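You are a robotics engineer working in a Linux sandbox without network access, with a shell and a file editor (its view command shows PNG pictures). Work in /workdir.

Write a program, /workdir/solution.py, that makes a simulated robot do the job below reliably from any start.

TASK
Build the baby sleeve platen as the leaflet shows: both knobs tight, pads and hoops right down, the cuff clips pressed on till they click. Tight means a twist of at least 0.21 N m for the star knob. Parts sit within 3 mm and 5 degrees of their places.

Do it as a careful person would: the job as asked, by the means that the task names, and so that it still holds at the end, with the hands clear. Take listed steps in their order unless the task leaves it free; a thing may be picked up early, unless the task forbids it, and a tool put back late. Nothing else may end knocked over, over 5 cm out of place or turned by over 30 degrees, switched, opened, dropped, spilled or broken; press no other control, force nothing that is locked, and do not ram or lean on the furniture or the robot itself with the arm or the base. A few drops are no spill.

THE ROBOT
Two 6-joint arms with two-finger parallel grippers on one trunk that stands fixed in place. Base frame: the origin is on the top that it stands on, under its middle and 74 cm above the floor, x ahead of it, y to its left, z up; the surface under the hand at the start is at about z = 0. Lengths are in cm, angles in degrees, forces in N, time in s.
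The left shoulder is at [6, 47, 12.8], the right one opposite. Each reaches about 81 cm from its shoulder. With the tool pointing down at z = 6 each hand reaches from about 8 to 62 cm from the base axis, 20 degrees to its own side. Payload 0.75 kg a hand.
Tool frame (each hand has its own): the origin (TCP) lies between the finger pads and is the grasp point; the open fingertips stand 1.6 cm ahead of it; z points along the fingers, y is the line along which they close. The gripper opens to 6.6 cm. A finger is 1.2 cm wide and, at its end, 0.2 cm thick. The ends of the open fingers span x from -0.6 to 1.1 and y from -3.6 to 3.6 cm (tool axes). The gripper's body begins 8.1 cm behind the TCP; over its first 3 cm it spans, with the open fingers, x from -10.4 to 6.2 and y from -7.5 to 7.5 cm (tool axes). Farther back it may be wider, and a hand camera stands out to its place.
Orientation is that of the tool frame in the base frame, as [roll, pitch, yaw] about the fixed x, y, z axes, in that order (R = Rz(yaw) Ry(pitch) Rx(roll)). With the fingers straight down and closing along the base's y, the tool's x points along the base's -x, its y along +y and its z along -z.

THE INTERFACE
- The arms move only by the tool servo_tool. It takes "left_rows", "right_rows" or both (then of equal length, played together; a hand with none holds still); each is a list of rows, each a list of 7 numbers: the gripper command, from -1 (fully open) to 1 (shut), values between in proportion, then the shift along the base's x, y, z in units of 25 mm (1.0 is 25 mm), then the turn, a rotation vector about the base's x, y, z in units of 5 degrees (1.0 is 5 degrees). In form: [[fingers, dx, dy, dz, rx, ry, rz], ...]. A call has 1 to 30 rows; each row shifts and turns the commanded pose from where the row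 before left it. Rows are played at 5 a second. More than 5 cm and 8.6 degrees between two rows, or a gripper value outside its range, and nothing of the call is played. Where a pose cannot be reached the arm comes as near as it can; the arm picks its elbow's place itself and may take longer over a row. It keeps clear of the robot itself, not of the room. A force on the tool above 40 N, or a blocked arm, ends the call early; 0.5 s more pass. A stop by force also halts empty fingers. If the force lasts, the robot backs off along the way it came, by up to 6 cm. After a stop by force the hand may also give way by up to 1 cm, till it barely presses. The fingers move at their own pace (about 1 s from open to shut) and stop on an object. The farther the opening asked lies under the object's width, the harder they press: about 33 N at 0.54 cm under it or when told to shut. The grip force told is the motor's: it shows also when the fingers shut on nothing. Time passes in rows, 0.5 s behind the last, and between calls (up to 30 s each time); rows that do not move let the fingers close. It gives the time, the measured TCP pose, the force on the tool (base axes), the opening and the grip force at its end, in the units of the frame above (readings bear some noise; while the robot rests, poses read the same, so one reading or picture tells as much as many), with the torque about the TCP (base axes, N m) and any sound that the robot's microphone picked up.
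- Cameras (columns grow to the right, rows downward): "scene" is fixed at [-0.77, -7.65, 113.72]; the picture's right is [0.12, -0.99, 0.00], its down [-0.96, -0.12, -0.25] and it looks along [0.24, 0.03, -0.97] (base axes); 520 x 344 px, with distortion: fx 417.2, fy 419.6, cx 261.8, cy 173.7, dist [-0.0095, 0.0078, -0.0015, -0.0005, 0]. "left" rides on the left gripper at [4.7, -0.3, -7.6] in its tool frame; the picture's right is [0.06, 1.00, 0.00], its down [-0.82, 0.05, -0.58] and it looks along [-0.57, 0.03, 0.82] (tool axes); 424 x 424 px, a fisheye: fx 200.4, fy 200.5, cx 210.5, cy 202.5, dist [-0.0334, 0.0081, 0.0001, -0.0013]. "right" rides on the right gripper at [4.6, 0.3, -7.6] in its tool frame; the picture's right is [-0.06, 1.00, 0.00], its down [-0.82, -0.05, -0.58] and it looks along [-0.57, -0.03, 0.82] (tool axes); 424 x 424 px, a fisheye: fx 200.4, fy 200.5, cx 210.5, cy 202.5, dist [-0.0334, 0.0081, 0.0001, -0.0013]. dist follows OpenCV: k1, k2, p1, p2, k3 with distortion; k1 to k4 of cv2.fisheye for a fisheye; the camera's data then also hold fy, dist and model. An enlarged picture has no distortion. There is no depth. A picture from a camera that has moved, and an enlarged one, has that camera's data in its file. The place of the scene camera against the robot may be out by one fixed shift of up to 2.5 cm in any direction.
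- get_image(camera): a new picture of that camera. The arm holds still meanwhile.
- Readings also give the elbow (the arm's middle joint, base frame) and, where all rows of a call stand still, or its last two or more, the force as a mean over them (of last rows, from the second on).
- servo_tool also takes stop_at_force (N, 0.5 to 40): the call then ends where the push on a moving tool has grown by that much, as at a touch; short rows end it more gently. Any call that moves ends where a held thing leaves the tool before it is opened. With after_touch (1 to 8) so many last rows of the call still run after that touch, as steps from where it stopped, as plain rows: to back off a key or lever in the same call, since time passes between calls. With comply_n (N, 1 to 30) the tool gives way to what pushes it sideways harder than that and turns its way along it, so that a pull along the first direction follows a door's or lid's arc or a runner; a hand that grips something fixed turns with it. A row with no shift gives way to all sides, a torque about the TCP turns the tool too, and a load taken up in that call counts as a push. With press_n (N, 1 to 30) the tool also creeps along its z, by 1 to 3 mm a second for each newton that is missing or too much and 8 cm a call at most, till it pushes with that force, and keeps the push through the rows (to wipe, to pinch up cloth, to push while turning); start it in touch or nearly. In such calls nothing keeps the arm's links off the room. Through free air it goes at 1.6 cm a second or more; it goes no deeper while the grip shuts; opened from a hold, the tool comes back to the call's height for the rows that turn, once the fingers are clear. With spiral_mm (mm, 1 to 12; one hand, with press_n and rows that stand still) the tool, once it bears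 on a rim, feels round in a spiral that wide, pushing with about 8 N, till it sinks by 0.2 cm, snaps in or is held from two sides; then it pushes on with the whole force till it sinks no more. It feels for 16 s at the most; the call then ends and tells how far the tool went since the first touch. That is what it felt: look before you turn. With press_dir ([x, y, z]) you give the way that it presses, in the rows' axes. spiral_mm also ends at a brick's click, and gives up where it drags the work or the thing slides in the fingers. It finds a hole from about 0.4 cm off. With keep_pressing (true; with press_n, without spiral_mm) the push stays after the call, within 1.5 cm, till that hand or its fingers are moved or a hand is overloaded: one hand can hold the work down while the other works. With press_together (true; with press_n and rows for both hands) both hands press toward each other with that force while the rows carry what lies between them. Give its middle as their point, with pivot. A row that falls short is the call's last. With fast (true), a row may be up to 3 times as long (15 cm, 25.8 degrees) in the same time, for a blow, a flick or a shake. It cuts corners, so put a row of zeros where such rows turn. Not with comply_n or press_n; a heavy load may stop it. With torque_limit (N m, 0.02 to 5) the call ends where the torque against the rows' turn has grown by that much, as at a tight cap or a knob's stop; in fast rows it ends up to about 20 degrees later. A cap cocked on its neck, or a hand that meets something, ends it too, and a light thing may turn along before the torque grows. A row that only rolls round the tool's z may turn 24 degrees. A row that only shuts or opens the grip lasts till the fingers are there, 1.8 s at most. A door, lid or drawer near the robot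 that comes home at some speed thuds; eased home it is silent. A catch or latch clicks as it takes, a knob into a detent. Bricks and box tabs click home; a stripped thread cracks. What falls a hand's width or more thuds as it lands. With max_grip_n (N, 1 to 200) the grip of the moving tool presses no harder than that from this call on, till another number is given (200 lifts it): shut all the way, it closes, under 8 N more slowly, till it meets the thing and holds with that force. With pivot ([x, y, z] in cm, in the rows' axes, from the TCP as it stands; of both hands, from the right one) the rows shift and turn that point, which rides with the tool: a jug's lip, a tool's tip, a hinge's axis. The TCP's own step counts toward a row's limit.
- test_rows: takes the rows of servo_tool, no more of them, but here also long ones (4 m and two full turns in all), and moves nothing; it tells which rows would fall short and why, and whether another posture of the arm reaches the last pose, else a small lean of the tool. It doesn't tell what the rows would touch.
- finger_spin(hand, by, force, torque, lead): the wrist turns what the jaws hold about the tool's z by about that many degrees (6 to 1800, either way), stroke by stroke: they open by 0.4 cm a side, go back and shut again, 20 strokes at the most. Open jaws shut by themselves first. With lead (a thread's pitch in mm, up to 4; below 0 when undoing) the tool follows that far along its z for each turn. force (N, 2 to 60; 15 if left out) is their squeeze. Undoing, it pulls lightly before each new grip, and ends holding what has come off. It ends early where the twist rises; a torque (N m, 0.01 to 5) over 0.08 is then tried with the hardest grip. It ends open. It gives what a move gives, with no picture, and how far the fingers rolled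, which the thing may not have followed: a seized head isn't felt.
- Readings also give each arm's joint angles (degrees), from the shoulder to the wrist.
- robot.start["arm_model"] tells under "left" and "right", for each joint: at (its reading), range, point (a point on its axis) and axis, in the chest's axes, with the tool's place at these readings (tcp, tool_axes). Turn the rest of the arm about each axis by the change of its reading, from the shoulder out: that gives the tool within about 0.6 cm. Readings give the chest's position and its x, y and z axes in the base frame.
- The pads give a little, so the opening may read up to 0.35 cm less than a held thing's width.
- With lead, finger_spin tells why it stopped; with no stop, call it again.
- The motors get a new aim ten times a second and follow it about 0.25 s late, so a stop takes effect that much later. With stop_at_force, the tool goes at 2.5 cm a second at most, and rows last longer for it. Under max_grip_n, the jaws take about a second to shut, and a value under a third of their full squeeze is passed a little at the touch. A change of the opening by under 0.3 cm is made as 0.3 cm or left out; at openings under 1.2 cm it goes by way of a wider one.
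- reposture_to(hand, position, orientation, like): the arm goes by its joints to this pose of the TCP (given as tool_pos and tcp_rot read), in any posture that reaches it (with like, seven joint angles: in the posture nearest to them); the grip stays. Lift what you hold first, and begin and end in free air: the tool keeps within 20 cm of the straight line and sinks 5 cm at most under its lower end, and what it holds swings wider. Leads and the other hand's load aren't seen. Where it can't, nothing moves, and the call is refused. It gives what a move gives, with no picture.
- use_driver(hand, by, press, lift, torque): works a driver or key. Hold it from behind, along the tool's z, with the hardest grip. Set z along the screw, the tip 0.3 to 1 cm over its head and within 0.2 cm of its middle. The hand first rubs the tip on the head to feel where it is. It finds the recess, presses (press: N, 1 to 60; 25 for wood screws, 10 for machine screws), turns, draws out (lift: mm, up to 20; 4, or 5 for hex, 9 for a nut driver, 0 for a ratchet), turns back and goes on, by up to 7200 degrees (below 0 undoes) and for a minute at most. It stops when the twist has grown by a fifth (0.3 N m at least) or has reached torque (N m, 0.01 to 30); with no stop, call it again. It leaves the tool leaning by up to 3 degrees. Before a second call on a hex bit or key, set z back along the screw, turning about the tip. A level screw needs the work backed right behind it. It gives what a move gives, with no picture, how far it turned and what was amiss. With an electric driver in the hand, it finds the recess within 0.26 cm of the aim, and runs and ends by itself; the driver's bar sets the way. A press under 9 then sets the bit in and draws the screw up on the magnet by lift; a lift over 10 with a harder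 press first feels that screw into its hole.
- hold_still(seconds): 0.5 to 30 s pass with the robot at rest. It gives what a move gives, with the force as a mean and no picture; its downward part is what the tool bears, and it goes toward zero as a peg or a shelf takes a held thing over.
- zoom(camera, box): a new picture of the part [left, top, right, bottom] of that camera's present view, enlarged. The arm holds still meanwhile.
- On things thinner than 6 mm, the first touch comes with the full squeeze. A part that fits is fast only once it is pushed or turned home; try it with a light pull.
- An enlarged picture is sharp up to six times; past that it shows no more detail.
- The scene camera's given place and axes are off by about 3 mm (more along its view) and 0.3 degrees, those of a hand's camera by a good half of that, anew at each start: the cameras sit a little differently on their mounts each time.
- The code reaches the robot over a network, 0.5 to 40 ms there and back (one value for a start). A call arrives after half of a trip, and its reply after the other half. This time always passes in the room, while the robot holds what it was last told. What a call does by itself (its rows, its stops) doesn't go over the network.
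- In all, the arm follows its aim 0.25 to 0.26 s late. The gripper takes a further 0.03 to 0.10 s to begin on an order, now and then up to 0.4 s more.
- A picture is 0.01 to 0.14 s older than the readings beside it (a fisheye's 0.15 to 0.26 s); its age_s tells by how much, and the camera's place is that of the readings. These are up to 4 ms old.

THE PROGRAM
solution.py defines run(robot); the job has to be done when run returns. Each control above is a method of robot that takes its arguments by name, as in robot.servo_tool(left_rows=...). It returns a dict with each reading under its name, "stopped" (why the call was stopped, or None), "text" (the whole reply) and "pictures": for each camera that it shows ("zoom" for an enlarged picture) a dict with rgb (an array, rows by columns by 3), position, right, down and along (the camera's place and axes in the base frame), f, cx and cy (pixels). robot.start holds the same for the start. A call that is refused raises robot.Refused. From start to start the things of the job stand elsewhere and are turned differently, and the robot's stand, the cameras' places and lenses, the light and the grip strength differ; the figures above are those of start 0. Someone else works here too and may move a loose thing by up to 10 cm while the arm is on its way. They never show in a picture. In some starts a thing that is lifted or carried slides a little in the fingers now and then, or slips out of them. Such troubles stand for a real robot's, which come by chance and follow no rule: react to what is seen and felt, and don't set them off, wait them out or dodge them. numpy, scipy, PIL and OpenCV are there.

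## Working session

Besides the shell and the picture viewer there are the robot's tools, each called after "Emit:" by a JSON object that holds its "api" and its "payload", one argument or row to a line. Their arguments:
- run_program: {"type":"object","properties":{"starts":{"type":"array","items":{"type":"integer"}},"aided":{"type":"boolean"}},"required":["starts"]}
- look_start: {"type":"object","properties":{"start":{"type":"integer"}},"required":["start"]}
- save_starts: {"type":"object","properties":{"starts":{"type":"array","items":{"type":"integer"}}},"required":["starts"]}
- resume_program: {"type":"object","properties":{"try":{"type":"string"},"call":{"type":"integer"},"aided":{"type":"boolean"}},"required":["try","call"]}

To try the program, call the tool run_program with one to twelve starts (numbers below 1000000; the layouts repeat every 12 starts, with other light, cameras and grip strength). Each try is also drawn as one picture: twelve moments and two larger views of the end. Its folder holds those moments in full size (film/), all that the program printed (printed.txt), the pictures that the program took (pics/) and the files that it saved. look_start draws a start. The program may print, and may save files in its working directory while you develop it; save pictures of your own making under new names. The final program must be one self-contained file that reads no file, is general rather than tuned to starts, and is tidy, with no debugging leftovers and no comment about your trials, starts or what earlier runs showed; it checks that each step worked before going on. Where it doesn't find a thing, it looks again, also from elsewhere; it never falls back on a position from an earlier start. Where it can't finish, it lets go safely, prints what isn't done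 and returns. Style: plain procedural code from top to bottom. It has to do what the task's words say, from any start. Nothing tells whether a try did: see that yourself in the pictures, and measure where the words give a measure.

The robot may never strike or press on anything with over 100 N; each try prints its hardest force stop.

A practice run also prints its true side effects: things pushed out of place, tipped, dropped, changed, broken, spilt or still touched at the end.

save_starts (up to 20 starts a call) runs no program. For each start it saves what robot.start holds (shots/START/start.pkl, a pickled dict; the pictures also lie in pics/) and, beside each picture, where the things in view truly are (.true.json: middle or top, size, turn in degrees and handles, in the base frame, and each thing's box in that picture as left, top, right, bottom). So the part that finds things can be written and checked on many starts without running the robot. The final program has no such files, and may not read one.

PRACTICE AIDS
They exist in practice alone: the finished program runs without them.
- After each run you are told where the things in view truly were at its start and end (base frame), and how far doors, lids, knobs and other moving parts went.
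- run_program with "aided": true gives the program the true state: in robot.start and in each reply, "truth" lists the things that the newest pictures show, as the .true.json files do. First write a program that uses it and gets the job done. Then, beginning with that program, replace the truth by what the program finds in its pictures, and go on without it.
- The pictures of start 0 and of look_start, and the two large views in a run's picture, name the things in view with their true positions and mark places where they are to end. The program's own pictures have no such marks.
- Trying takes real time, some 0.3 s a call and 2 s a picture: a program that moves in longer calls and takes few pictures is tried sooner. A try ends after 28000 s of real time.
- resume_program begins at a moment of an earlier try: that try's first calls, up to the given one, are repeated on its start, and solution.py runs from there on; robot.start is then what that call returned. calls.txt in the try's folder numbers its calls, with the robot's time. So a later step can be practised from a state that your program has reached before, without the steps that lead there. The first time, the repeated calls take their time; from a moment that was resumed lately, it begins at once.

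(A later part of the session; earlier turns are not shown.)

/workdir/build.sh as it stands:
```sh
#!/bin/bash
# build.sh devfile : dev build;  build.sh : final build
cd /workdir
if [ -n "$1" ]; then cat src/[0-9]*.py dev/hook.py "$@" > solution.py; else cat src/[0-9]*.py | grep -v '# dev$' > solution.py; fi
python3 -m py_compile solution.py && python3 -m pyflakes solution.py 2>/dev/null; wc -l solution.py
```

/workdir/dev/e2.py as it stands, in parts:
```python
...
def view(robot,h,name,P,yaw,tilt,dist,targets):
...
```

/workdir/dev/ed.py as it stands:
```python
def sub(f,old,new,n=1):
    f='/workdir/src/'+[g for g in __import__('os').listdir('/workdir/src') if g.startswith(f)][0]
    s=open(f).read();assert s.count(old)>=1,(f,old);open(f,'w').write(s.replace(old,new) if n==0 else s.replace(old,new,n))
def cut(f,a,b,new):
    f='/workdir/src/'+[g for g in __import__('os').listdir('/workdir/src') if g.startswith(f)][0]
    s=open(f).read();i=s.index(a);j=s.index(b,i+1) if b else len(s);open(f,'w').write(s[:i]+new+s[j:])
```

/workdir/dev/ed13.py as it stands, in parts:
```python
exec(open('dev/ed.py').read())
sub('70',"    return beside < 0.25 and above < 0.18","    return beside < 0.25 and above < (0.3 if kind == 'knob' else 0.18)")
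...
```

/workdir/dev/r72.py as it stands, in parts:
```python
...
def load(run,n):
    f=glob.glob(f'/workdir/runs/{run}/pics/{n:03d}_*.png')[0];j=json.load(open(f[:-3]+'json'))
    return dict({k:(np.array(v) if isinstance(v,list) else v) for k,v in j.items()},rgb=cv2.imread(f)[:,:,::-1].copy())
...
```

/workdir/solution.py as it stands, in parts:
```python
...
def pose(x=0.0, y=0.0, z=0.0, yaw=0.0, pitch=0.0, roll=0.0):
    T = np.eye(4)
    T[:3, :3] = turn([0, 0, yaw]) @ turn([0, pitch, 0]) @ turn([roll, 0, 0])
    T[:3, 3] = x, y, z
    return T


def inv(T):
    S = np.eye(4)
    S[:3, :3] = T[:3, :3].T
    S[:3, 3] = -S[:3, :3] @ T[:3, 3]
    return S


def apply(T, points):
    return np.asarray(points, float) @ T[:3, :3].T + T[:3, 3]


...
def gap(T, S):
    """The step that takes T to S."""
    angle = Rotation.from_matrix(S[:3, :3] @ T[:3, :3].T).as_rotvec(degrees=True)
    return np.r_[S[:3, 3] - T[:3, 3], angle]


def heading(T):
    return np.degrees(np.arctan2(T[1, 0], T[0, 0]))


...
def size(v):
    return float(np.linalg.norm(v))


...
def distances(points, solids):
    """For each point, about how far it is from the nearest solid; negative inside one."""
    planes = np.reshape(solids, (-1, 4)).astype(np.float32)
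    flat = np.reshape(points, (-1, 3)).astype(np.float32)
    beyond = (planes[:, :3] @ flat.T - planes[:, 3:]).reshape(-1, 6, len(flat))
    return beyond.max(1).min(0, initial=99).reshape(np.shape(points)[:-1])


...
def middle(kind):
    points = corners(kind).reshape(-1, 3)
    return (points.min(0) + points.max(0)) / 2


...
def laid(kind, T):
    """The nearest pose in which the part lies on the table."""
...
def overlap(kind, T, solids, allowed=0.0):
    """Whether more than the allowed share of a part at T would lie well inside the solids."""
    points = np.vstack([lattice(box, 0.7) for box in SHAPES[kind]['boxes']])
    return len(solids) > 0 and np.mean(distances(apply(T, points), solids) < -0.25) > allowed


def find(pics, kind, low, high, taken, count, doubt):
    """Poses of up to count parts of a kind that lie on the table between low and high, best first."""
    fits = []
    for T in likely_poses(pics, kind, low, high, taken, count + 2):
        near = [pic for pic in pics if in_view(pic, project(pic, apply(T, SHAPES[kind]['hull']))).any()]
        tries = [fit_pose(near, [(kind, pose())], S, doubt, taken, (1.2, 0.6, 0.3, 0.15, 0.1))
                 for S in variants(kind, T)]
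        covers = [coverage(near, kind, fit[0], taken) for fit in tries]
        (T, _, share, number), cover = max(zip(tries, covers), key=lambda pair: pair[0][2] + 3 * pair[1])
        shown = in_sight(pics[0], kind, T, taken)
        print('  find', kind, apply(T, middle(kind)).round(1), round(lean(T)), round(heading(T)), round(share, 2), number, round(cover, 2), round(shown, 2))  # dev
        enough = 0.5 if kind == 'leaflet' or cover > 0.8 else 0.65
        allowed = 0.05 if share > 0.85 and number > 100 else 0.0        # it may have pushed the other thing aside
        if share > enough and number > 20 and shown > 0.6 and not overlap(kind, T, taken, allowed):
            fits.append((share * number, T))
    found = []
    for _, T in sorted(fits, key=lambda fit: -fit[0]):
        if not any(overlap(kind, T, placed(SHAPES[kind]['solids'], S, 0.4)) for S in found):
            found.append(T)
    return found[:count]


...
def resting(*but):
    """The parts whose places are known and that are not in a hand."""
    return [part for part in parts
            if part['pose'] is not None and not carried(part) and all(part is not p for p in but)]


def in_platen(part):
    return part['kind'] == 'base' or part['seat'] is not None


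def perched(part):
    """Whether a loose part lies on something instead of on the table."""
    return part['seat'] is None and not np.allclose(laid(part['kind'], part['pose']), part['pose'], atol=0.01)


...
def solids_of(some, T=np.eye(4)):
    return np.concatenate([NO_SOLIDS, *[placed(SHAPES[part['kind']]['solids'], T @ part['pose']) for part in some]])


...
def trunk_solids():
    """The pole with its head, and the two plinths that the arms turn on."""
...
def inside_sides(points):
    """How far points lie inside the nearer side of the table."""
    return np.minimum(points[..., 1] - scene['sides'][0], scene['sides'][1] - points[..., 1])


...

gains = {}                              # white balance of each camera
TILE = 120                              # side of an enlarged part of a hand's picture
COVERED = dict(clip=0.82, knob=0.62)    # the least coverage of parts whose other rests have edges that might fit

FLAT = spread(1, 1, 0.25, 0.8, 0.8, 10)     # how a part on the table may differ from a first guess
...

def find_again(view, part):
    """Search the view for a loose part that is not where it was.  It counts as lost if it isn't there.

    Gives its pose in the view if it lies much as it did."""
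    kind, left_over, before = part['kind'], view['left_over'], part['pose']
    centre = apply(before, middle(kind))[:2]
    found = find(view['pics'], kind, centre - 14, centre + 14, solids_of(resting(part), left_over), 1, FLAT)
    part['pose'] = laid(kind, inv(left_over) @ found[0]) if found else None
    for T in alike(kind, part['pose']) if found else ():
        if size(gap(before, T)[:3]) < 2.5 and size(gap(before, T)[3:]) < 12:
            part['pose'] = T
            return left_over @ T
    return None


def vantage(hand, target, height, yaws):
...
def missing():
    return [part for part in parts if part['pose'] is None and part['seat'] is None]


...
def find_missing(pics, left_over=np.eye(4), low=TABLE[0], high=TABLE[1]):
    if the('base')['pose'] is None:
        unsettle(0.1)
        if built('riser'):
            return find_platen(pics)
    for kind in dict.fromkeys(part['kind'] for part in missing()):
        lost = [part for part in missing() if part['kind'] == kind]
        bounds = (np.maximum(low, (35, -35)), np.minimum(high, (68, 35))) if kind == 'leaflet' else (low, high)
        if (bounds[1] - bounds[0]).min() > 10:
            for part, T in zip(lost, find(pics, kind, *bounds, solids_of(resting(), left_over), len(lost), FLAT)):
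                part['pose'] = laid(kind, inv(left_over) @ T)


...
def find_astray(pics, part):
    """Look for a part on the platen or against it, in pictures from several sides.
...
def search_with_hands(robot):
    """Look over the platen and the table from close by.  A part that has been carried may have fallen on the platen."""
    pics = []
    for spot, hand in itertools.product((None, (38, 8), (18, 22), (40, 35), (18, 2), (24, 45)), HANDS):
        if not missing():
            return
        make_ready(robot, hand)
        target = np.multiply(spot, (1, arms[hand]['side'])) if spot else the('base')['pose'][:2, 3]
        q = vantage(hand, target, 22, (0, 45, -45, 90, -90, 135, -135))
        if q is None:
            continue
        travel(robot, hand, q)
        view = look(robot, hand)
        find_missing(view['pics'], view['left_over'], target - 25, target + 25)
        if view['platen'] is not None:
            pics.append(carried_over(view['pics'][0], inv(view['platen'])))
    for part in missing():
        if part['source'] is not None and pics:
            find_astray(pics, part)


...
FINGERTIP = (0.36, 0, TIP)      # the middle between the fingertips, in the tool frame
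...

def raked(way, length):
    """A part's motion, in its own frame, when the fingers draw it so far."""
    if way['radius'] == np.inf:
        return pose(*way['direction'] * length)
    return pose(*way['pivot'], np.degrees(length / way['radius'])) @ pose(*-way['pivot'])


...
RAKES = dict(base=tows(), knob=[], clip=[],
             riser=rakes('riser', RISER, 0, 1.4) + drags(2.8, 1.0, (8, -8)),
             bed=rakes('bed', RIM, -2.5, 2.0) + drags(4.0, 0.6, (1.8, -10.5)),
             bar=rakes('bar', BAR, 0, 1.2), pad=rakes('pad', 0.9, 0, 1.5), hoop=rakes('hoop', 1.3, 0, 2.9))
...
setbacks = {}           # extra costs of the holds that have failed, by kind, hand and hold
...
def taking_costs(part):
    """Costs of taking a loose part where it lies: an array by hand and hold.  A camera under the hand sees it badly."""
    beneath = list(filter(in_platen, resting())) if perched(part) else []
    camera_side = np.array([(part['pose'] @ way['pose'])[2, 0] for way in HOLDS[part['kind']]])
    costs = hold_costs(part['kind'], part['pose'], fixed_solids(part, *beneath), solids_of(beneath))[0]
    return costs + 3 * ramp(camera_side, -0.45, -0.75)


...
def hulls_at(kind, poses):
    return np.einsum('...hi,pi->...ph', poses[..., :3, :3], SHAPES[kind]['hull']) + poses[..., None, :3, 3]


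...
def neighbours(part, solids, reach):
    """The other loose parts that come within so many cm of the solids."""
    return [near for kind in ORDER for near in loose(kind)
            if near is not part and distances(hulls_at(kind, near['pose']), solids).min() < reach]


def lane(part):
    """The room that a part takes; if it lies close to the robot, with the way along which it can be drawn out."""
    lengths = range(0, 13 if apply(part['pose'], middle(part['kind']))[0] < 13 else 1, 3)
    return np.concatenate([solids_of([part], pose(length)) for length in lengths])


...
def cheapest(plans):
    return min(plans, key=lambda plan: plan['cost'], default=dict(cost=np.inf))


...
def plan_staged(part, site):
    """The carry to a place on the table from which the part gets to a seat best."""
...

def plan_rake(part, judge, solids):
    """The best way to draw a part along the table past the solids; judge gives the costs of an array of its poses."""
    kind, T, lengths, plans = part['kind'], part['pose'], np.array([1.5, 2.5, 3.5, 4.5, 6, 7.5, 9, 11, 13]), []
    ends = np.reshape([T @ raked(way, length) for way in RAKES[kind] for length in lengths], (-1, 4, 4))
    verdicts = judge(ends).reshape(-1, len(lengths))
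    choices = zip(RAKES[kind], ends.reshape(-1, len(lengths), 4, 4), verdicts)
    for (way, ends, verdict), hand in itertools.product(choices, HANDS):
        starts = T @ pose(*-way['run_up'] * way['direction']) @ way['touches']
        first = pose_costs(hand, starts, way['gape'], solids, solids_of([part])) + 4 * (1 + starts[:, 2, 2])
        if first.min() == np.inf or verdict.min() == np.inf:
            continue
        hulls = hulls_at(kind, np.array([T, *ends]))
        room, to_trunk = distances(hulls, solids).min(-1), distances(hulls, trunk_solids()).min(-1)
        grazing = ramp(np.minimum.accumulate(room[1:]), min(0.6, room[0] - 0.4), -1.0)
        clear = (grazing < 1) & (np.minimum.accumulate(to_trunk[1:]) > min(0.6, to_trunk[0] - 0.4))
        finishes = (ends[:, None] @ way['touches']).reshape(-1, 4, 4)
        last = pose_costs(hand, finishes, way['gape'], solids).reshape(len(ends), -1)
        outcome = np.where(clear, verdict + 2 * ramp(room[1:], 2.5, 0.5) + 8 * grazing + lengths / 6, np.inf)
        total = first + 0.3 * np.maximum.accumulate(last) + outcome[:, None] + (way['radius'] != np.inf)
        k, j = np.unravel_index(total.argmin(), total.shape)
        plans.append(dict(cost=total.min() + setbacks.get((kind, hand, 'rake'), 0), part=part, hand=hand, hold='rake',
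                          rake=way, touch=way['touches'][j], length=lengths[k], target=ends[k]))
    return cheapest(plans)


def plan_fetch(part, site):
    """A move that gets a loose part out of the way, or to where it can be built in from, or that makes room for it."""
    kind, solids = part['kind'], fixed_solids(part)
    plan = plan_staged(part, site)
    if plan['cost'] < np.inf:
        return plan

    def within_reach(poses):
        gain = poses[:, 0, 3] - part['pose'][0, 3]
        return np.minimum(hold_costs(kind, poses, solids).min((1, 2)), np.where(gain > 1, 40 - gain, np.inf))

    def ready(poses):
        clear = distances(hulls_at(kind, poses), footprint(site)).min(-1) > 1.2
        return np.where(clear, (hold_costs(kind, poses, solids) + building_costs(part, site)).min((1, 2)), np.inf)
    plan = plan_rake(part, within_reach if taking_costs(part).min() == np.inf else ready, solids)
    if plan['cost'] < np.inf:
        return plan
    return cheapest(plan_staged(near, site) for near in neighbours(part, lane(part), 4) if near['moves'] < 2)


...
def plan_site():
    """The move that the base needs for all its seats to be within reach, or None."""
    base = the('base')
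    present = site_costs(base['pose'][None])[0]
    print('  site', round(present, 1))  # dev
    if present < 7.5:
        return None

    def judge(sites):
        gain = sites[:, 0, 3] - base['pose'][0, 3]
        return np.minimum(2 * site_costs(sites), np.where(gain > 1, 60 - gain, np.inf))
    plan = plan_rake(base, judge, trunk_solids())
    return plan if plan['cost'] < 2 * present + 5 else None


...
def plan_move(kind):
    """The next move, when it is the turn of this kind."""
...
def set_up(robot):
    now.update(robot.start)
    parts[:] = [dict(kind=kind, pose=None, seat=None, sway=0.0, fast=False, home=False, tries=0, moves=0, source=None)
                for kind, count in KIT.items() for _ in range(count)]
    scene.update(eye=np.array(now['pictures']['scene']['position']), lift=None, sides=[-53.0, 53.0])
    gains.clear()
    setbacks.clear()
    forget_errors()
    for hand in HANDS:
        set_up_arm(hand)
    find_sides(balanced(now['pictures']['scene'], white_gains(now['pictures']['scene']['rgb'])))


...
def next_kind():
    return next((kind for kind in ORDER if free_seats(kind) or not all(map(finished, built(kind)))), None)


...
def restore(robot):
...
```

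```bash
cd /workdir; grep -n 'PLAN\|Trying\|MARK\|astray\|plan ' runs/060_start74/out.txt | cut -c1-200 | tail -42; cat dev/k72.py; cat dev/mark.py; cat dev/opt.py dev/e14.py
```

```text
459:  MARK 9 bed on call 335
490:  MARK 10 bed call 355
491:  plan bed [5.6]
492:PLAN bed right 9 True [-3.4 -4.5  4. ] 5.6 t 506.5
522:  MARK 11 bed held call 378
585:  MARK 12 bed on call 456
616:  MARK 13 bar call 475
617:  plan bar [6.]
618:PLAN bar right 8 True [8.2 0.  4.4] 6.0 t 722.6
648:  MARK 14 bar held call 499
682:  MARK 15 bar on call 533
711:  MARK 16 knob call 552
712:  plan knob [50.  50.   3.2  3.2]
713:PLAN knob right 0 True [ 8.2 -4.5  5.4] 3.2 t 810.7
745:  MARK 17 knob held call 574
773:  MARK 18 knob on call 594
816:   REMARK right [ 69.  10. 107.  -2.  66.  58.] [  -0.2   -0.5    2.    -0.1   -2.5 -176.6] stopped in row 7 (right hand): the torque grew by the amount asked; the commanded pose is now the measur
849:  MARK 19 knob call 730
850:  plan knob [50.]
851:PLAN knob left 19 False [ 39. -12.   0.] 18.6 t 1126.5
882:  MARK 20 knob held call 749
901:  MARK 21 knob call 766
902:  plan knob [3.7]
903:PLAN knob right 0 True [8.2 4.5 5.4] 3.7 t 1173.2
939:  MARK 22 knob held call 789
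966:  MARK 23 knob on call 812
1009:   REMARK right [58. 18. 95. -1. 70. 54.] [  -0.1   -0.8    2.7    0.    -3.  -174.2] stopped in row 6 (right hand): the torque grew by the amount asked; the commanded pose is now the measured on
1042:  MARK 24 pad call 930
1043:  plan pad [4.3 7.3 4.6 6. ]
1044:PLAN pad right 0 True [-7.8  4.5  5.2] 4.3 t 1498.7
1074:  MARK 25 pad held call 953
1101:  MARK 26 pad on call 980
1132:  MARK 27 pad call 999
1133:  plan pad [5.9]
1134:PLAN pad left 9 True [-7.8 -4.5  5.2] 5.9 t 1576.4
1156:Trying again: the pad is not where it was
1157:  MARK 28 pad call 1010
1158:  plan pad [50.]
1159:Trying again: can't find a way to go on with the pad
1160:  MARK 29 pad call 1013
1161:  plan pad [50.]
1162:Trying again: can't find a way to go on with the pad
import sys;sys.argv=sys.argv[:1]
exec(open('/workdir/dev/sim.py').read().split("if __name__")[0])
def P(kind,x,y,yaw):
    S=pose(yaw=yaw+(90 if kind=='bar' else 0));S[:2,3]+=np.array([x,y])-apply(S,middle(kind))[:2];return kind,S
things=[P('base',26.6,-2.6,87),P('riser',31.1,-2.6,87),P('bed',18.5,25.5,-81),P('pad',44.2,3.2,-171),P('hoop',44.4,30.7,171),P('riser',5.9,-24.6,-42),P('bed',23.1,-33.6,-85),P('pad',15.5,-29.5,-89),P('hoop',38.7,-35.5,175),P('bar',42.7,-18.2,-180),P('clip',34.6,42.1,-172),P('knob',46.5,46.5,0),P('clip',38.8,-48.4,-112),P('knob',44.9,-48.5,0),('leaflet',pose(55,0,0,-90))]
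r=R();r.start=pickle.load(open(f'/workdir/shots/108/start.pkl','rb'));set_up(r)
for kind,S in things: next(p for p in parts if p['kind']==kind and p['pose'] is None)['pose']=S
r0,r1=[p for p in parts if p['kind']=='riser'];r0.update(seat=RULES['riser']['seats'][1],home=True);move_platen(the('base')['pose']);print(r0['pose'][:3,3])
site=the('base')['pose']
def sh(pl): print(pl['cost'],pl.get('hand'),pl.get('hold'),pl.get('length'),pl.get('target',pose())[:2,3],heading(pl.get('target',pose())))
if __name__=='__main__':
    print('taking',taking_costs(r1).min());sh(plan_fetch(r1,site))
    pad=[p for p in parts if p['kind']=='pad'][1];keep=pad['pose'];pad['pose']=None
    print('taking',taking_costs(r1).min());sh(plan_fetch(r1,site))
# mark.py RUN N -> dev/state.py
import sys,glob,pickle,base64,zlib
D=pickle.load(open(glob.glob(f'/workdir/runs/{sys.argv[1]}*/log.pkl')[0],'rb'))
if len(sys.argv)<3: print([(k,m[0],m[1]) for k,m in enumerate(D['marks'])])
else:
    m=D['marks'][int(sys.argv[2])];open('/workdir/dev/state.py','w').write('\nSTATE = %r\n'%base64.b64encode(zlib.compress(m[2])).decode());print(m[:2])
PATIENCE = 10
job = run


def run(robot):
    import sys
    global set_up
    robot = Counted(robot)
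    out, sys.stdout = sys.stdout, open('out.txt', 'w', buffering=1)
    if 'STATE' in globals():
        set_up = restore
    try:
        job(robot)
    except Stop:
        pass
    finally:
        save()
        sys.stdout = out
        print('next', next_kind(), [(p['kind'], p['tries']) for p in parts if p['kind'] in RULES and not (p['home'] and p['tries'] == 1)])
```

```bash
cd /workdir; sed -n 1130,1175p runs/060_start74/out.txt | cut -c1-330; cat dev/hook.py; cat src/30_arm.py
```

```text
  state [[0.06, -0.02, -0.02], [0.06, -0.03, 0.03]] [-0.1  0.3  0. ]
  state [[0.06, -0.02, -0.02], [0.06, -0.03, 0.03]] [-0.1  0.3  0. ]
  MARK 27 pad call 999
  plan pad [5.9]
PLAN pad left 9 True [-7.8 -4.5  5.2] 5.9 t 1576.4
  travel right [  0. -20. 100.   0. 100.   0.] ways 1 room 5.4 2.5
  travel left [ -51.   32.   69.  -13.   67. -137.] ways 1 room 4.1 2.5
  orient platen [-0.43 -0.15 -0.36  0.59  1.22  0.14] 0.61 297 sd [0.03 0.04 0.04 0.33 0.22 0.18] [np.float64(1.3), np.float64(0.2)]
    [rec 303 t=1588 cpu=100]
    surprise 19.4
  orient loose [ 0.12  0.06  0.27 -0.28  0.61  0.15] 1.0 199 sd [0.01 0.02 0.04 0.41 0.9  0.06] []
    [rec 304 t=1588 cpu=100]
    surprise 5.7
  measure pad [-0.01  0.01  0.05 -0.26  0.01  0.09] 1.0 184 [1.0, 0.84, 0.84, 0.72, 0.71]
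    [rec 305 t=1588 cpu=100]
    steered [ 0.01 -0.14  0.04] [-0.5 -0.3 -0.1] 
  orient platen [-0.33 -0.16  0.03  0.39  1.71  0.35] 0.66 100 sd [0.04 0.15 0.09 0.96 0.63 0.59] [np.float64(2.0), np.float64(0.1)]
    [rec 306 t=1592 cpu=100]
    surprise 10.1
  orient loose [ 0.29  0.3  -0.01  0.05  0.91  0.27] 0.42 82 sd [0.32 0.59 0.41 1.01 1.09 0.84] []
    [rec 307 t=1592 cpu=100]
  measure pad [-0.93  0.08  0.01 -0.   -0.01 -2.75] 0.12 19 [0.12]
    [rec 308 t=1592 cpu=100]
  find pad [35.2  5.4  0.3] 0 85 1.0 112 0.91 0.74
  find pad [35.5  8.3  0.3] 0 85 0.64 60 0.81 0.76
  find pad [34.9  2.1  0.3] 0 85 0.58 64 0.5 0.79
Trying again: the pad is not where it was
  MARK 28 pad call 1010
  plan pad [50.]
Trying again: can't find a way to go on with the pad
  MARK 29 pad call 1013
  plan pad [50.]
Trying again: can't find a way to go on with the pad
  travel left [  0. -20. 100.   0. 100.   0.] ways 1 room 2.8 2.0
Not done: 1 of the pads, not built in or not seen to be home
Not done: 2 of the hoops, not built in or not seen to be home
Not done: 2 of the clips, not built in or not seen to be home


# ---- dev hooks
import pickle, time
np.set_printoptions(suppress=True, precision=2, linewidth=200)
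LOG = []
SAVE_PICS = True


def draw_fit(p, fits, blockers=(), sc=1.5, reach=.1):
    im = cv2.resize(p['rgb'][:, :, ::-1], None, fx=sc, fy=sc, interpolation=cv2.INTER_CUBIC)
    solids = np.concatenate([p['robot'], np.reshape(blockers, (-1, 6, 4))] + [placed(SHAPES[k]['solids'], T @ S, -.03) for shapes, T in fits for k, S in shapes])
    for shapes, T in fits:
        for k, S in shapes:
            i, pt, uv, n = seen_edges(p, SHAPES[k], T @ S, solids)
            i, f, n, s, ok = match_edges(p, SHAPES[k], T @ S, solids, reach)
            good = ok & (np.linalg.norm(f - uv, axis=1) < np.hypot(.8, .035 * s))
            for u, g in zip(uv, good):
                cv2.circle(im, (int(((u[0] + .5) * sc - .5) * 16), int(((u[1] + .5) * sc - .5) * 16)), 12, (0, 255, 255) if g else (255, 0, 255), -1, cv2.LINE_AA, 4)
    return im


def record(what, hand, pics, fits, blockers=(), **kw):
    n = len(LOG)
    LOG.append(dict(what=what, hand=hand, fits=fits, blockers=blockers, t=now['t'], truth=now.get('truth'), **kw,
                    pics=[{k: v for k, v in p.items() if k != 'img'} for p in pics] if SAVE_PICS else None))
    print('    [rec %d t=%.0f cpu=%.0f]' % (n, now['t'], time.process_time()))


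def save():
    pickle.dump(dict(marks=MARKS, log=LOG, gains=gains, arms=arms, belief=belief, parts=parts), open('log.pkl', 'wb'))


import copy, base64, zlib
CALLS = [0]
MARKS = []
STOP_AFTER, STOP_AT = 9999, None


class Stop(Exception):
    pass


class Counted:
    def __init__(self, robot):
        self.robot, self.start, self.Refused = robot, robot.start, robot.Refused

    def __getattr__(self, name):
        def call(**kw):
            CALLS[0] += 1
            return getattr(self.robot, name)(**kw)
        return call


def checkpoint(name, **extra):
    A = {h: dict(a, lens={k: (v.shape if k == 'rgb' else v) for k, v in a['lens'].items()}) for h, a in arms.items()}
    MARKS.append((name, CALLS[0], pickle.dumps(dict(arms=A, belief=belief, parts=parts, gains=gains, scene=scene, extra=extra, calls=CALLS[0],
                                                    now={k: v for k, v in now.items() if k != 'pictures'}))))
    print('  MARK', len(MARKS) - 1, name, 'call', CALLS[0])
    if len(MARKS) > STOP_AFTER or name == STOP_AT:
        raise Stop()


def restore(robot):
    D = pickle.loads(zlib.decompress(base64.b64decode(STATE)))
    now.update(D['now']); now.update(robot.start)
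    for a in D['arms'].values():
        a['lens']['rgb'] = np.zeros(a['lens']['rgb'], np.uint8)
    arms.update(D['arms']); belief.update(D['belief']); parts[:] = D['parts']; gains.update(D['gains']); scene.update(D['scene'])
    CALLS[0] = D['calls']
    if len(belief['doubt']) == 26: belief['doubt'] = np.pad(belief['doubt'], (0, 3)); unsettle(.5)
    for p in parts: p.setdefault('home', True); p.setdefault('sway', 0.0); p.setdefault('tries', 0); p.setdefault('fast', False); p.setdefault('source', None); p.setdefault('moves', 0)
    for a in arms.values(): a.setdefault('busy', False)
    return D['extra']


def show(*hands):
    print('   NOW', [l for l in now['text'].split('\n') if not l.startswith(('left_', 'right_', 'chest', 't:'))], *[(now[h + '_wrist_force'], now[h + '_ft_torque'], now[h + '_grip_width']) for h in hands])


def truths(robot, cam, kind=''):
    T = now.get('truth')
    for t in ((T['things'] if isinstance(T, dict) else T) if T else []):
        if kind in t['name'].split()[-1]:
            print('   TRUE', t['name'], t['centre'], t['yaw'], t['tilt'], t['foot_top_z'])


def remarks(hand):
    lines = [l for l in now['text'].split('\n') if l.strip() and not l.startswith(('left_', 'right_', 'chest', 't:', 'left joints allow', 'right joints allow', 'stops so far'))]
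    if lines:
        print('   REMARK', hand, joints(hand).round(), (arms[hand]['aim'] - joints(hand)).round(1), ' | '.join(lines)[:400])


# ---------------------------------------------------------------- arm kinematics
# Joints here are: swing, shoulder, elbow, forearm roll, wrist bend, tool roll.

HANDS = ('left', 'right')
SLACK = np.array([0.25, 0.55, 0.3, 0, 0, 0])     # half the play that friction gives a joint
STIFFNESS = np.array([122, 440, 380, 90, 150, 25.0])      # of the joints, N cm per degree
INWARD, OUTWARD = 75.6, 50.0                              # how far an arm may swing
TOOL_AXES = np.array([[0.0, 0, 1], [0, 1, 0], [-1, 0, 0]])

now = {}        # the newest readings
arms = {}       # for each hand: its dimensions, commanded joints, grip and load


class Trouble(Exception):
    """A step did not work; the caller may look again and retry."""


class Displaced(Trouble):
    """The platen is not where it was."""


def set_up_arm(hand):
    model = now['arm_model'][hand]
    points = np.array(model['point'] + [model['tcp']]) + now['chest position']
    upper = points[3] - points[1]
    outward = np.cross(model['axis'][1], UP)
    side = np.sign(points[1, 1])
    limits = np.array(model['range'])[[0, 1, 3, 4, 5, 6]] + [4.0, -4.0]
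    limits[0] = sorted([-INWARD * side, OUTWARD * side])
    limits[2, 0], limits[3], limits[4, 0] = 25, [-80, 80], 8
    arms[hand] = dict(shoulder=points[1], upper=size(upper), fore=size(points[5] - points[3]),
                      tool=size(points[7] - points[5]), side=side, limits=limits, grip=-1.0, load=None, busy=False,
                      bend=np.degrees(np.arctan2(upper @ outward, upper[2])) - model['at'][1])
    arms[hand].update({'aim': joints(hand), 'calibrated': False, 'fingers found': False, 'lens': now['pictures'][hand],
                       'camera': inv(read_pose(hand)) @ camera_pose(now['pictures'][hand])})


def about(axis, degrees):
    """Rotation matrices about the x, y or z axis (0, 1, 2) for an array of angles."""
    a = np.radians(degrees)
    i, j = (axis + 1) % 3, (axis + 2) % 3
    R = np.zeros(np.shape(a) + (3, 3))
    R[..., axis, axis] = 1
    R[..., i, i] = R[..., j, j] = np.cos(a)
    R[..., j, i], R[..., i, j] = np.sin(a), -np.sin(a)
    return R


def links(hand, q):
    """Elbow, wrist and tool pose at the joints q (or at an array of them)."""
    arm, q = arms[hand], np.asarray(q, float)
    swing = about(2, q[..., 0])
    elbow = arm['shoulder'] + arm['upper'] * (swing @ about(1, q[..., 1] + arm['bend']))[..., 2]
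    fore = swing @ about(1, q[..., 1] + q[..., 2] - 90)
    wrist = elbow + arm['fore'] * fore[..., 0]
    T = np.zeros(q.shape[:-1] + (4, 4))
    T[..., :3, :3] = fore @ about(0, q[..., 3]) @ about(1, q[..., 4]) @ about(0, q[..., 5]) @ TOOL_AXES
    T[..., :3, 3] = wrist + arm['tool'] * T[..., :3, 2]
    T[..., 3, 3] = 1
    return elbow, wrist, T


def forward(hand, q):
    return links(hand, q)[2]


def backward(hand, T):
    """Joints for a tool pose (or an array of them); out of reach, the elbow comes out straight."""
    arm = arms[hand]
    wrist = T[..., :3, 3] - arm['tool'] * T[..., :3, 2] - arm['shoulder']
    swing = np.degrees(np.arctan2(wrist[..., 1], wrist[..., 0]))
    out, far = np.hypot(wrist[..., 0], wrist[..., 1]), np.linalg.norm(wrist, axis=-1)
    cosine = (far ** 2 - arm['upper'] ** 2 - arm['fore'] ** 2) / (2 * arm['upper'] * arm['fore'])
    fold = np.arccos(np.clip(cosine, -1, 1))
    lead = np.arctan2(arm['fore'] * np.sin(fold), arm['upper'] + arm['fore'] * np.cos(fold))
    shoulder = np.degrees(np.arctan2(out, wrist[..., 2]) - lead) - arm['bend']
    elbow = np.degrees(fold) + arm['bend']
    fore = about(2, swing) @ about(1, shoulder + elbow - 90)
    W = np.swapaxes(fore, -1, -2) @ T[..., :3, :3] @ TOOL_AXES.T
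    hand_joints = np.degrees([np.arctan2(W[..., 1, 0], -W[..., 2, 0]), np.arccos(np.clip(W[..., 0, 0], -1, 1)),
                              np.arctan2(W[..., 0, 1], W[..., 0, 2])])
    return np.stack([swing, shoulder, elbow, *hand_joints], -1)


def leeway(hand, q):
    """Degrees left to the nearest joint limit; negative beyond one or out of reach."""
    limits = arms[hand]['limits']
    return np.minimum(q - limits[:, 0], limits[:, 1] - q).min(-1)


def read_pose(hand):
    roll, pitch, yaw = now[hand + '_tcp_rot']
    return pose(*now[hand + '_tool_pos'], yaw, pitch, roll)


def joints(hand):
    return backward(hand, read_pose(hand))


# ---------------------------------------------------------------- where the arms truly are
# Each arm's errors: its shift against the scene camera (3), the offsets of its joints (6)
# and their sag (4).  A Kalman filter learns them from what the hand cameras see, along
# with how far the platen has been pushed (x, y, yaw).

DOUBT = np.array([0.3, 0.3, 0.4, 1.2, 1.5, 1.5, 2.0, 2.0, 2.0, 0.5, 0.5, 0.5, 0.5])
DRIFT = np.array([0.02, 0.02, 0.02, 0.04, 0.06, 0.06, 0.1, 0.1, 0.1, 0, 0, 0, 0])
belief = {}


def forget_errors():
    shared = np.diag(np.r_[1.5, 1.5, np.zeros(len(DOUBT) - 2)] ** 2)
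    doubt = np.kron(np.eye(2), np.diag(DOUBT ** 2)) + np.kron(np.ones((2, 2)), shared)
    belief.update(errors=np.zeros((2, len(DOUBT))), doubt=np.pad(doubt, (0, 3)))


def unsettle(reach):
    """Note that the platen may have been pushed by about so many cm."""
    belief['doubt'][-3:, -3:] += np.diag([reach, reach, 4 * reach]) ** 2


def joint_errors(hand, q, errors):
    elbow, wrist, T = links(hand, q)
    swing = about(2, q[..., 0])
    out, across, tool = swing[..., 0], swing[..., 1], T[..., :3, 2]
    loads = [np.sum((wrist - arms[hand]['shoulder']) * out, -1) / 15 - 2.7, np.sum((wrist - elbow) * out, -1) / 8 - 3,
             np.sum(tool * across, -1) * 2, np.sum(tool * out, -1) * 2]
    total = np.zeros_like(q) + errors[3:9]
    total[..., 1:5] += np.stack(loads, -1) * errors[9:]
    return total


def where(hand, q, change=0.0):
    """True elbow, wrist and tool pose when the joints read q."""
    errors = belief['errors'][HANDS.index(hand)] + change
    elbow, wrist, T = links(hand, q + joint_errors(hand, q, errors))
    T[..., :3, 3] += errors[:3]
    return elbow + errors[:3], wrist + errors[:3], T


def tool(hand):
    return where(hand, joints(hand))[2]


def solve(hand, T):
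    """What the joints must read for the tool to be truly at T."""
    errors = belief['errors'][HANDS.index(hand)]
    true = backward(hand, pose(*-errors[:3]) @ T)
    return true - joint_errors(hand, true - joint_errors(hand, true, errors), errors)


def learn(hand, seen, known, noise, is_platen):
    """Update the errors from a body seen at one pose and known to be at another.

    Gives the step by which the platen seems to have been pushed, or None if the sight isn't credible."""
    q, index, n = joints(hand), HANDS.index(hand), len(DOUBT)
    in_tool = inv(tool(hand)) @ seen
    slope = np.zeros((6, 2, n))
    slope[:, index] = np.array([gap(seen, where(hand, q, e)[2] @ in_tool) for e in 0.01 * np.eye(n)]).T / 0.01
    level = np.eye(6)[:, [0, 1, 5]]
    slope = np.c_[slope.reshape(6, -1), -level * is_platen]
    drift = np.diag(np.r_[np.kron(np.eye(2)[index], DRIFT ** 2), 0, 0, 0])
    doubt = belief['doubt'] + drift / 2
    miss, weight = gap(seen, known), np.linalg.inv(slope @ doubt @ slope.T + noise)
    print('    surprise', round(miss @ weight @ miss, 1))  # dev
    if miss @ weight @ miss > 36:
        belief['doubt'] = doubt + 6 * drift
        unsettle(0.3 * is_platen)
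        return None
    gain = doubt @ slope.T @ weight
    step = gain @ miss
    belief.update(errors=belief['errors'] + step[:-3].reshape(2, n), doubt=doubt - gain @ slope @ doubt)
    return level @ step[-3:]


# ---------------------------------------------------------------- moving

def play(robot, hand, path, rest=1, **options):
    """Command the joints along the path, then rest so many rows.  Tells why it stopped."""
    arm = arms[hand]
    poses = forward(hand, np.vstack([arm['aim'], *path]))
    rows = [[arm['grip'], *(gap(a, b) / [2.5, 2.5, 2.5, 5, 5, 5]).tolist()] for a, b in zip(poses, poses[1:])]
    rows += [[arm['grip']] + [0.0] * 6] * rest
    fell_short = False
    for first in range(0, len(rows), 30):
        now.update(robot.servo_tool(**{hand + '_rows': rows[first:first + 30]}, **options))
        remarks(hand)  # dev
        if now['stopped']:
            arm['aim'] = joints(hand)
            return now['stopped']
        fell_short |= 'out of reach' in now['text']
    if len(path):
        arm['aim'] = joints(hand) if fell_short else np.array(path[-1])
    return None


def paced(hand, waypoints, stride):
    """Joint steps through the waypoints that move the tool by at most stride cm, eased at both ends."""
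    dense = np.vstack([waypoints[0]] + [np.linspace(a, b, 13)[1:] for a, b in zip(waypoints, waypoints[1:])])
    poses = forward(hand, dense)
    steps = np.array([gap(a, b) for a, b in zip(poses, poses[1:])])
    effort = np.maximum(np.linalg.norm(steps[:, :3], axis=1) / stride, np.linalg.norm(steps[:, 3:], axis=1) / 7.5)
    done = np.r_[0, np.cumsum(effort + 1e-9)]
    n = int(np.ceil(done[-1] + (1.5 if done[-1] > 0.5 else 0)))
    speed = np.minimum(np.minimum(np.arange(n) + 1, n - np.arange(n)) / 2.5, 1)
    marks = np.cumsum(speed) / speed.sum() * done[-1]
    return np.stack([np.interp(marks, done, joint) for joint in dense.T], 1)


def push(hand):
    return now[hand + '_wrist_force'][2]


def bearing(hand, q, force):
    """How far beyond q the joints must be commanded for the fingertips to push with this force."""
    tips = forward(hand, q + np.vstack([np.zeros(6), 0.01 * np.eye(6)]))[:, :3] @ [0, 0, TIP, 1]
    return np.degrees((tips[1:] - tips[0]) / 0.01) @ force / STIFFNESS


def drive(robot, hand, waypoints, stride=4.0, touch=np.inf, force=(0, 0, 0), wobble=0.0, **options):
    """Take the joints through the waypoints, with the play taken up in the way they go.

    The fingertips push with the force at the end, and swing wobble cm to all sides on the way.
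    While the upward force stays under touch, what is left between command and reading
    is friction and sag, and is noted so."""
    arm, start = arms[hand], joints(hand)
    aims = [arm['aim']]
    for a, b in zip([start, *waypoints], waypoints):
        lag = np.sign(b - a) * SLACK * (np.abs(b - a) > 0.05)
        aims.append(b + lag + bearing(hand, b, force))
    path = paced(hand, aims, stride)
    rows = np.arange(len(path))
    swing = np.degrees(wobble / arm['tool']) * np.sin(0.8 * rows) * ramp(rows[::-1], 0, 3)
    path[:, 3:5] += swing[:, None] * np.c_[np.cos(0.21 * rows), np.sin(0.21 * rows)]
    stopped = play(robot, hand, path, **options)
    if push(hand) < touch and not stopped and not any(force):
        q = joints(hand)
        went = np.abs(q - start) > 0.12
        noted = q + np.where(went, lag, arm['aim'] - q).clip(-SLACK, SLACK)
        trust = np.where((SLACK > 0) | (np.abs(q - start).max() > 3), 1.0, 0.5)
        arm['aim'] = arm['aim'] + trust * (noted - arm['aim'])
    return stopped


def shift(robot, hand, T, stride=2.0, **options):
    """Take the tool to T in a straight line."""
    start = tool(hand)
    step = gap(start, T)
    n = int(max(size(step[:3]) / 2.5, size(step[3:]) / 15)) + 1
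    path = solve(hand, np.array([moved(start, step * (k + 1) / n) for k in range(n)]))
    if leeway(hand, path).min() < -3:
        raise Trouble('out of reach')
    return drive(robot, hand, list(path), stride, **options)


def trimmed(hand, T, point):
    """Joints that put a point riding with the tool in its place, without the two stickiest joints moving."""
    q, used = solve(hand, T), [1, 3, 4, 5]
    q[[0, 2]] = joints(hand)[[0, 2]]
    for _ in range(2):
        poses = where(hand, q + np.vstack([np.zeros(6), 0.01 * np.eye(6)[used]]))[2]
        miss = np.array([np.r_[apply(T, point) - apply(S, point), gap(S, T)[5]] for S in poses])
        q[used] += np.linalg.lstsq((miss[0] - miss[1:]).T / 0.01, miss[0], rcond=0.02)[0]
    return q


def steer(robot, hand, T, point=(0, 0, 0), within=0.07, **options):
    """Take the tool to T in free air; correct it till the point is within so many cm, or it meets something."""
    goal, before = solve(hand, T), np.array(now[hand + '_wrist_force'])

    def touching():
        return size(now[hand + '_wrist_force'] - before) > 15
    for _ in range(3):
        if touching() or np.abs(joints(hand) - goal)[[0, 2]].max() < 0.3:
            break
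        if shift(robot, hand, T, rest=0, **options):
            raise Trouble(now['stopped'])
    if np.abs(joints(hand) - goal)[[0, 2]].max() > 1.8:
        raise Trouble("the %s arm won't go where it is sent" % hand)
    for _ in range(3):
        miss = apply(T, point) - apply(tool(hand), point)
        if touching() or (size(miss * [1, 1, 0.5]) < within and abs(gap(tool(hand), T)[5]) < 0.4):
            break
        if drive(robot, hand, [trimmed(hand, T, point)], rest=0):
            raise Trouble(now['stopped'])
    print('    steered', (apply(tool(hand), point) - apply(T, point)).round(2), gap(T, tool(hand))[3:].round(1), touching() * 'BEARS')  # dev


def roll(robot, hand, angle, step, **options):
    """Turn the tool about its own axis, so many degrees a row."""
    n = int(abs(angle) / step) + 1
    return play(robot, hand, arms[hand]['aim'] + np.outer(np.arange(1, n + 1) / n, [0, 0, 0, 0, 0, angle]), **options)


def set_fingers(robot, hand, opening):
    arms[hand]['grip'] = float(np.clip(1 - 2 * opening / OPEN, -1, 1))
    play(robot, hand, [], rest=2)
    return now[hand + '_grip_width']
```

```bash
cd /workdir; cat > dev/ed14a.py <<'EOF'
exec(open('dev/ed.py').read())
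sub('20','''def find(pics, kind, low, high, taken, count, doubt):
    """Poses of up to count parts of a kind that lie on the table between low and high, best first."""''',
'''def find(pics, kind, low, high, taken, count, doubt, barred=()):
    """Poses of up to count parts of a kind that lie on the table between low and high, best first.

    None of them has its middle at one of the barred points."""''')
sub('20','''        if share > enough and number > 20 and shown > 0.6 and not overlap(kind, T, taken, allowed):
            fits.append((share * number, T))''',
'''        credible = all(size((apply(T, middle(kind)) - point)[:2]) > 1.5 for point in barred)
        if credible and share > enough and number > 20 and shown > 0.6 and not overlap(kind, T, taken, allowed):
            fits.append((share * number, T))''')
sub('50','''gains = {}                              # white balance of each camera
''','''gains = {}                              # white balance of each camera
mirages = []                            # kinds and places at which a close look hasn't found the part thought to be there
''')
sub('50','''def find_again(view, part):''','''def ruled_out(kind):
    """Where a lost part can't be: at a known one of its kind, or where close looks have twice failed to find it."""
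    places = [place for other_kind, place in mirages if other_kind == kind]
    return ([apply(part['pose'], middle(kind)) for part in resting() if part['kind'] == kind and not in_platen(part)]
            + [place for place in places if sum(size(place - again) < 1.5 for again in places) > 1])


def find_again(view, part):''')
sub('50','''    centre = apply(before, middle(kind))[:2]
    found = find(view['pics'], kind, centre - 14, centre + 14, solids_of(resting(part), left_over), 1, FLAT)
    part['pose'] = laid(kind, inv(left_over) @ found[0]) if found else None
''','''    centre, part['pose'] = apply(before, middle(kind)), None
    found = find(view['pics'], kind, centre[:2] - 14, centre[:2] + 14, solids_of(resting(), left_over), 1, FLAT,
                 ruled_out(kind))
    part['pose'] = laid(kind, inv(left_over) @ found[0]) if found else None
''')
sub('50','''            return left_over @ T
    return None
''','''            return left_over @ T
    mirages.append((kind, centre))
    return None
''')
sub('50','''            for part, T in zip(lost, find(pics, kind, *bounds, solids_of(resting(), left_over), len(lost), FLAT)):
''','''            found = find(pics, kind, *bounds, solids_of(resting(), left_over), len(lost), FLAT, ruled_out(kind))
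            for part, T in zip(lost, found):
''')
sub('50','''        if part['source'] is not None and pics:
            find_astray(pics, part)
''','''        if pics and any(twin['source'] is not None for twin in parts if twin['kind'] == part['kind']):
            find_astray(pics, part)
    if missing():
        mirages.clear()
''')
sub('80','''    gains.clear()
    setbacks.clear()
''','''    for notes in (gains, mirages, setbacks):
        notes.clear()
''')
sub('60','''def raked(way, length):''','''def pokes(part):
    """The same for a part with no room round it, however it lies: the shut fingertips push it straight ahead."""
    kind, T, ways = part['kind'], part['pose'], []
    hull = hulls_at(kind, T)
    for course in range(0, 360, 45 if kind in ('knob', 'clip') else 90):
        track = pose(*apply(T, middle(kind))[:2], 0, heading(T @ pose(yaw=90 * (kind == 'clip'))) + course)
        rear = apply(inv(track), hull)[:, 0].min() - 0.4
        touches = [pose(rear - hull[:, 2].max() * max(np.tan(np.radians(slant + 15)), 0), 0, 0.45, 0, slant, cant)
                   @ pose(yaw=spin, roll=180) @ pose(*-np.array(FINGERTIP))
                   for slant in (0, 20, -20, -40) for cant in (0, 20, -20, 40, -40) for spin in range(0, 360, 90)]
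        ways.append(dict(touches=inv(T) @ track @ np.array(touches), direction=(inv(T) @ track)[:3, 0], run_up=0.8,
                         gape=0.0, radius=np.inf))
    return ways


def raked(way, length):''')
sub('60','''def plan_rake(part, judge, solids):
    """The best way to draw a part along the table past the solids; judge gives the costs of an array of its poses."""''',
'''def plan_rake(part, ways, judge, solids):
    """The best of the ways to move a part along the table past the solids; judge gives the costs of its poses."""''')
sub('60','for way in RAKES[kind] for length in lengths]','for way in ways for length in lengths]')
sub('60','choices = zip(RAKES[kind], ends','choices = zip(ways, ends')
sub('60','''        room, to_trunk = distances(hulls, solids).min(-1), distances(hulls, trunk_solids()).min(-1)
''','''        room = distances(hulls, solids).min(-1)
        to_limits = np.minimum(distances(hulls, trunk_solids()), inside_sides(hulls)).min(-1)
''')
sub('60','(np.minimum.accumulate(to_trunk[1:]) > min(0.6, to_trunk[0] - 0.4))','(np.minimum.accumulate(to_limits[1:]) > min(0.6, to_limits[0] - 0.4))')
sub('60','''    plan = plan_rake(part, within_reach if taking_costs(part).min() == np.inf else ready, solids)
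    if plan['cost'] < np.inf:
        return plan
    return cheapest(plan_staged(near, site) for near in neighbours(part, lane(part), 4) if near['moves'] < 2)
''','''    judge = within_reach if taking_costs(part).min() == np.inf else ready
    plan = plan_rake(part, RAKES[kind], judge, solids)
    if plan['cost'] == np.inf:
        plan = cheapest(plan_staged(near, site) for near in neighbours(part, lane(part), 4) if near['moves'] < 2)
    if plan['cost'] == np.inf and kind == next_kind() and not perched(part):
        plan = plan_rake(part, pokes(part), judge, solids)
    return plan
''')
sub('60','plan = plan_rake(base, judge, trunk_solids())',"plan = plan_rake(base, RAKES['base'], judge, trunk_solids())")
EOF
python3 dev/ed14a.py && ./build.sh dev/opt.py dev/e14.py && cat > dev/k74.py <<'EOF'
import sys,time;sys.argv=sys.argv[:1]
exec(open('/workdir/solution.py').read())
import glob
D=pickle.load(open(glob.glob('/workdir/runs/060_start74/log.pkl')[0],'rb'))
STATE=base64.b64encode(zlib.compress(D['marks'][28][2])).decode()
class R: start={}
restore(R)
def sh(pl): print(pl['cost'],pl.get('hand'),pl.get('hold'),pl.get('length'),pl.get('target',pose())[:2,3],heading(pl.get('target',pose())), 'touch' in pl and gap(np.eye(4),pl['part']['pose']@pl['touch']@pose(roll=180)).round(1))
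print([(p['kind'],p['pose'][:3,3].round(1),round(heading(p['pose']))) for p in resting()])
t=time.time();sh(plan_move('pad'));print(time.time()-t)
EOF
python3 dev/k74.py; cat dev/sim.py | head -60
```

```text
2803 solution.py
[('base', array([25.5, -4.7,  0. ]), -88), ('leaflet', array([58.7, -3.5,  0. ]), -90), ('bed', array([29.7, -1.2,  4. ]), -87), ('bed', array([20.9, -1.5,  4. ]), -88), ('hoop', array([48.4, 15.4,  0. ]), 94), ('hoop', array([ 53.4, -39.1,   0. ]), 13), ('riser', array([20.9, -5.1,  1. ]), -87), ('riser', array([29.9, -4.8,  1. ]), -88), ('bar', array([ 25.8, -12.9,   4.4]), -178), ('pad', array([29.4,  3.2,  5.2]), 93), ('pad', array([35.2,  5.4,  0. ]), 85), ('knob', array([ 30.3, -12.7,   5.4]), -106), ('knob', array([ 21.3, -13.1,   5.4]), -107), ('clip', array([ 35.9, -44.3,   0.8]), 95), ('clip', array([34.9, 38.5,  0. ]), 64)]
  plan pad [50.]
7.590291012069814 left rake 11.0 [36.23 16.34] 84.8290420620372 [ 35.1  -1.8   1.7 -31.7   1.4 -96.5]
2.7605254650115967
# offline planner test: sim.py [layouts...]
import sys,glob,pickle,json,time,os
src=''.join(open(f).read() for f in sorted(glob.glob('/workdir/src/[0-9]*.py')))
src='\n'.join(l for l in src.split('\n') if not l.endswith('# dev') or (os.environ.get('V') and 'record(' not in l))
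exec(compile(src,'/workdir/dev/_all.py','exec'));open('/workdir/dev/_all.py','w').write(src)
np.set_printoptions(suppress=True,precision=1,linewidth=200)
class R: pass
def layout(k):
    T={}
    for f in glob.glob(f'/workdir/shots/{k}/pics/*.true.json'):
        for t in json.load(open(f))['things']: T[(t['name'],tuple(t['centre']))]=t
    out=[]
    for t in T.values():
        kind=t['name'].split()[-1]
        if kind not in SHAPES: continue
        S=pose(yaw=t['yaw']+(90 if kind=='bar' else 0))@SHAPES[kind]['rests'][int(t['tilt']>45)]
        S[:2,3]+=np.array(t['centre'][:2])-apply(S,middle(kind))[:2]
        if kind=='leaflet': S=pose(*t['centre'][:2],0,t['yaw'])@pose(0,-9.65)
        out.append((kind,S))
    if not any(k=='leaflet' for k,_ in out): out.append(('leaflet',pose(55,0,0,-90)))
    return out
def simulate(things,seed=None,start=0):
    r=R();r.start=pickle.load(open(f'/workdir/shots/{start}/start.pkl','rb'));set_up(r);setbacks.clear()
    rng=np.random.default_rng(seed)
    if seed is not None:
        belief['errors']=rng.normal(size=(2,13))*DOUBT*np.r_[1,1,1,.7,.7,.7,1,1,1,.5,.5,.5,.5]
    for kind,S in things: next(p for p in parts if p['kind']==kind and p['pose'] is None)['pose']=S
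    for p in parts:
        while p['pose'] is None:
            S=pose(rng.uniform(20,50),rng.uniform(-50,50),0,rng.uniform(0,360))
            if distances(apply(S,SHAPES[p['kind']]['hull']),fixed_solids()).min()>3: p['pose']=S
    log=[];t0=time.process_time()
    for n in range(40):
        kind=next((k for k in ORDER if free_seats(k)),None)
        if kind is None: return True,log,time.process_time()-t0
        plan=plan_move(kind)
        if plan['cost']==np.inf: log.append('STUCK %s %s'%(kind,[p['pose'][:2,3] for p in loose(kind)]));break
        p=plan['part'];p['moves']+=1
        if 'rake' in plan:
            log.append('RAKE %s %s %.1f@%d %s(%.0f)'%(p['kind'],plan['hand'][0],plan['length'],180.1-lean(plan['touch']),gap(p['pose'],plan['target'])[[0,1,5]],plan['cost']));p['pose']=plan['target']
        elif plan['final']:
            p.update(home=True,seat=plan['target'],pose=the('base')['pose']@plan['target']);log.append('%s%s%.0f'%(p['kind'],plan['hand'][0].upper(),plan['cost']))
        else:
            log.append('[%s %s %d,%d (%.0f)]'%(p['kind'],plan['hand'][0],*plan['target'][:2,3],plan['cost']));p['pose']=plan['target']
    return False,log,time.process_time()-t0
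def random_layout(seed):
    rng=np.random.default_rng(seed);pool={}
    for k in range(12):
        for kind,S in layout(k): pool.setdefault(kind,[]).append(S)
    r=R();r.start=pickle.load(open(f'/workdir/shots/0/start.pkl','rb'));set_up(r)
    while True:
        out=[];solids=trunk_solids()
        for kind,n in KIT.items():
            for j in range(n):
                for _ in range(300):
                    S=pool[kind][rng.integers(len(pool[kind]))]
                    if kind not in('base','leaflet') and rng.random()<.5: S=pose(0,-2*S[1,3])@S@(pose() if lean(S)>10 else pose(yaw=-2*heading(S)))
                    S=moved(S,np.r_[rng.normal(size=2)*(.5 if kind=='leaflet' else 2),0,0,0,(rng.normal()*(2 if kind=='leaflet' else 20))+(180*rng.integers(2) if kind!='leaflet' else 0)])
                    if n==2 and kind!='pad' and (S[1,3]>0)!=j: continue
                    H=apply(S,SHAPES[kind]['hull'])
```

```bash
cd /workdir; python3 dev/mark.py 060_start74 28; ./build.sh dev/opt.py dev/state.py dev/e14.py
```

```text
('pad', 1010)
2805 solution.py
```

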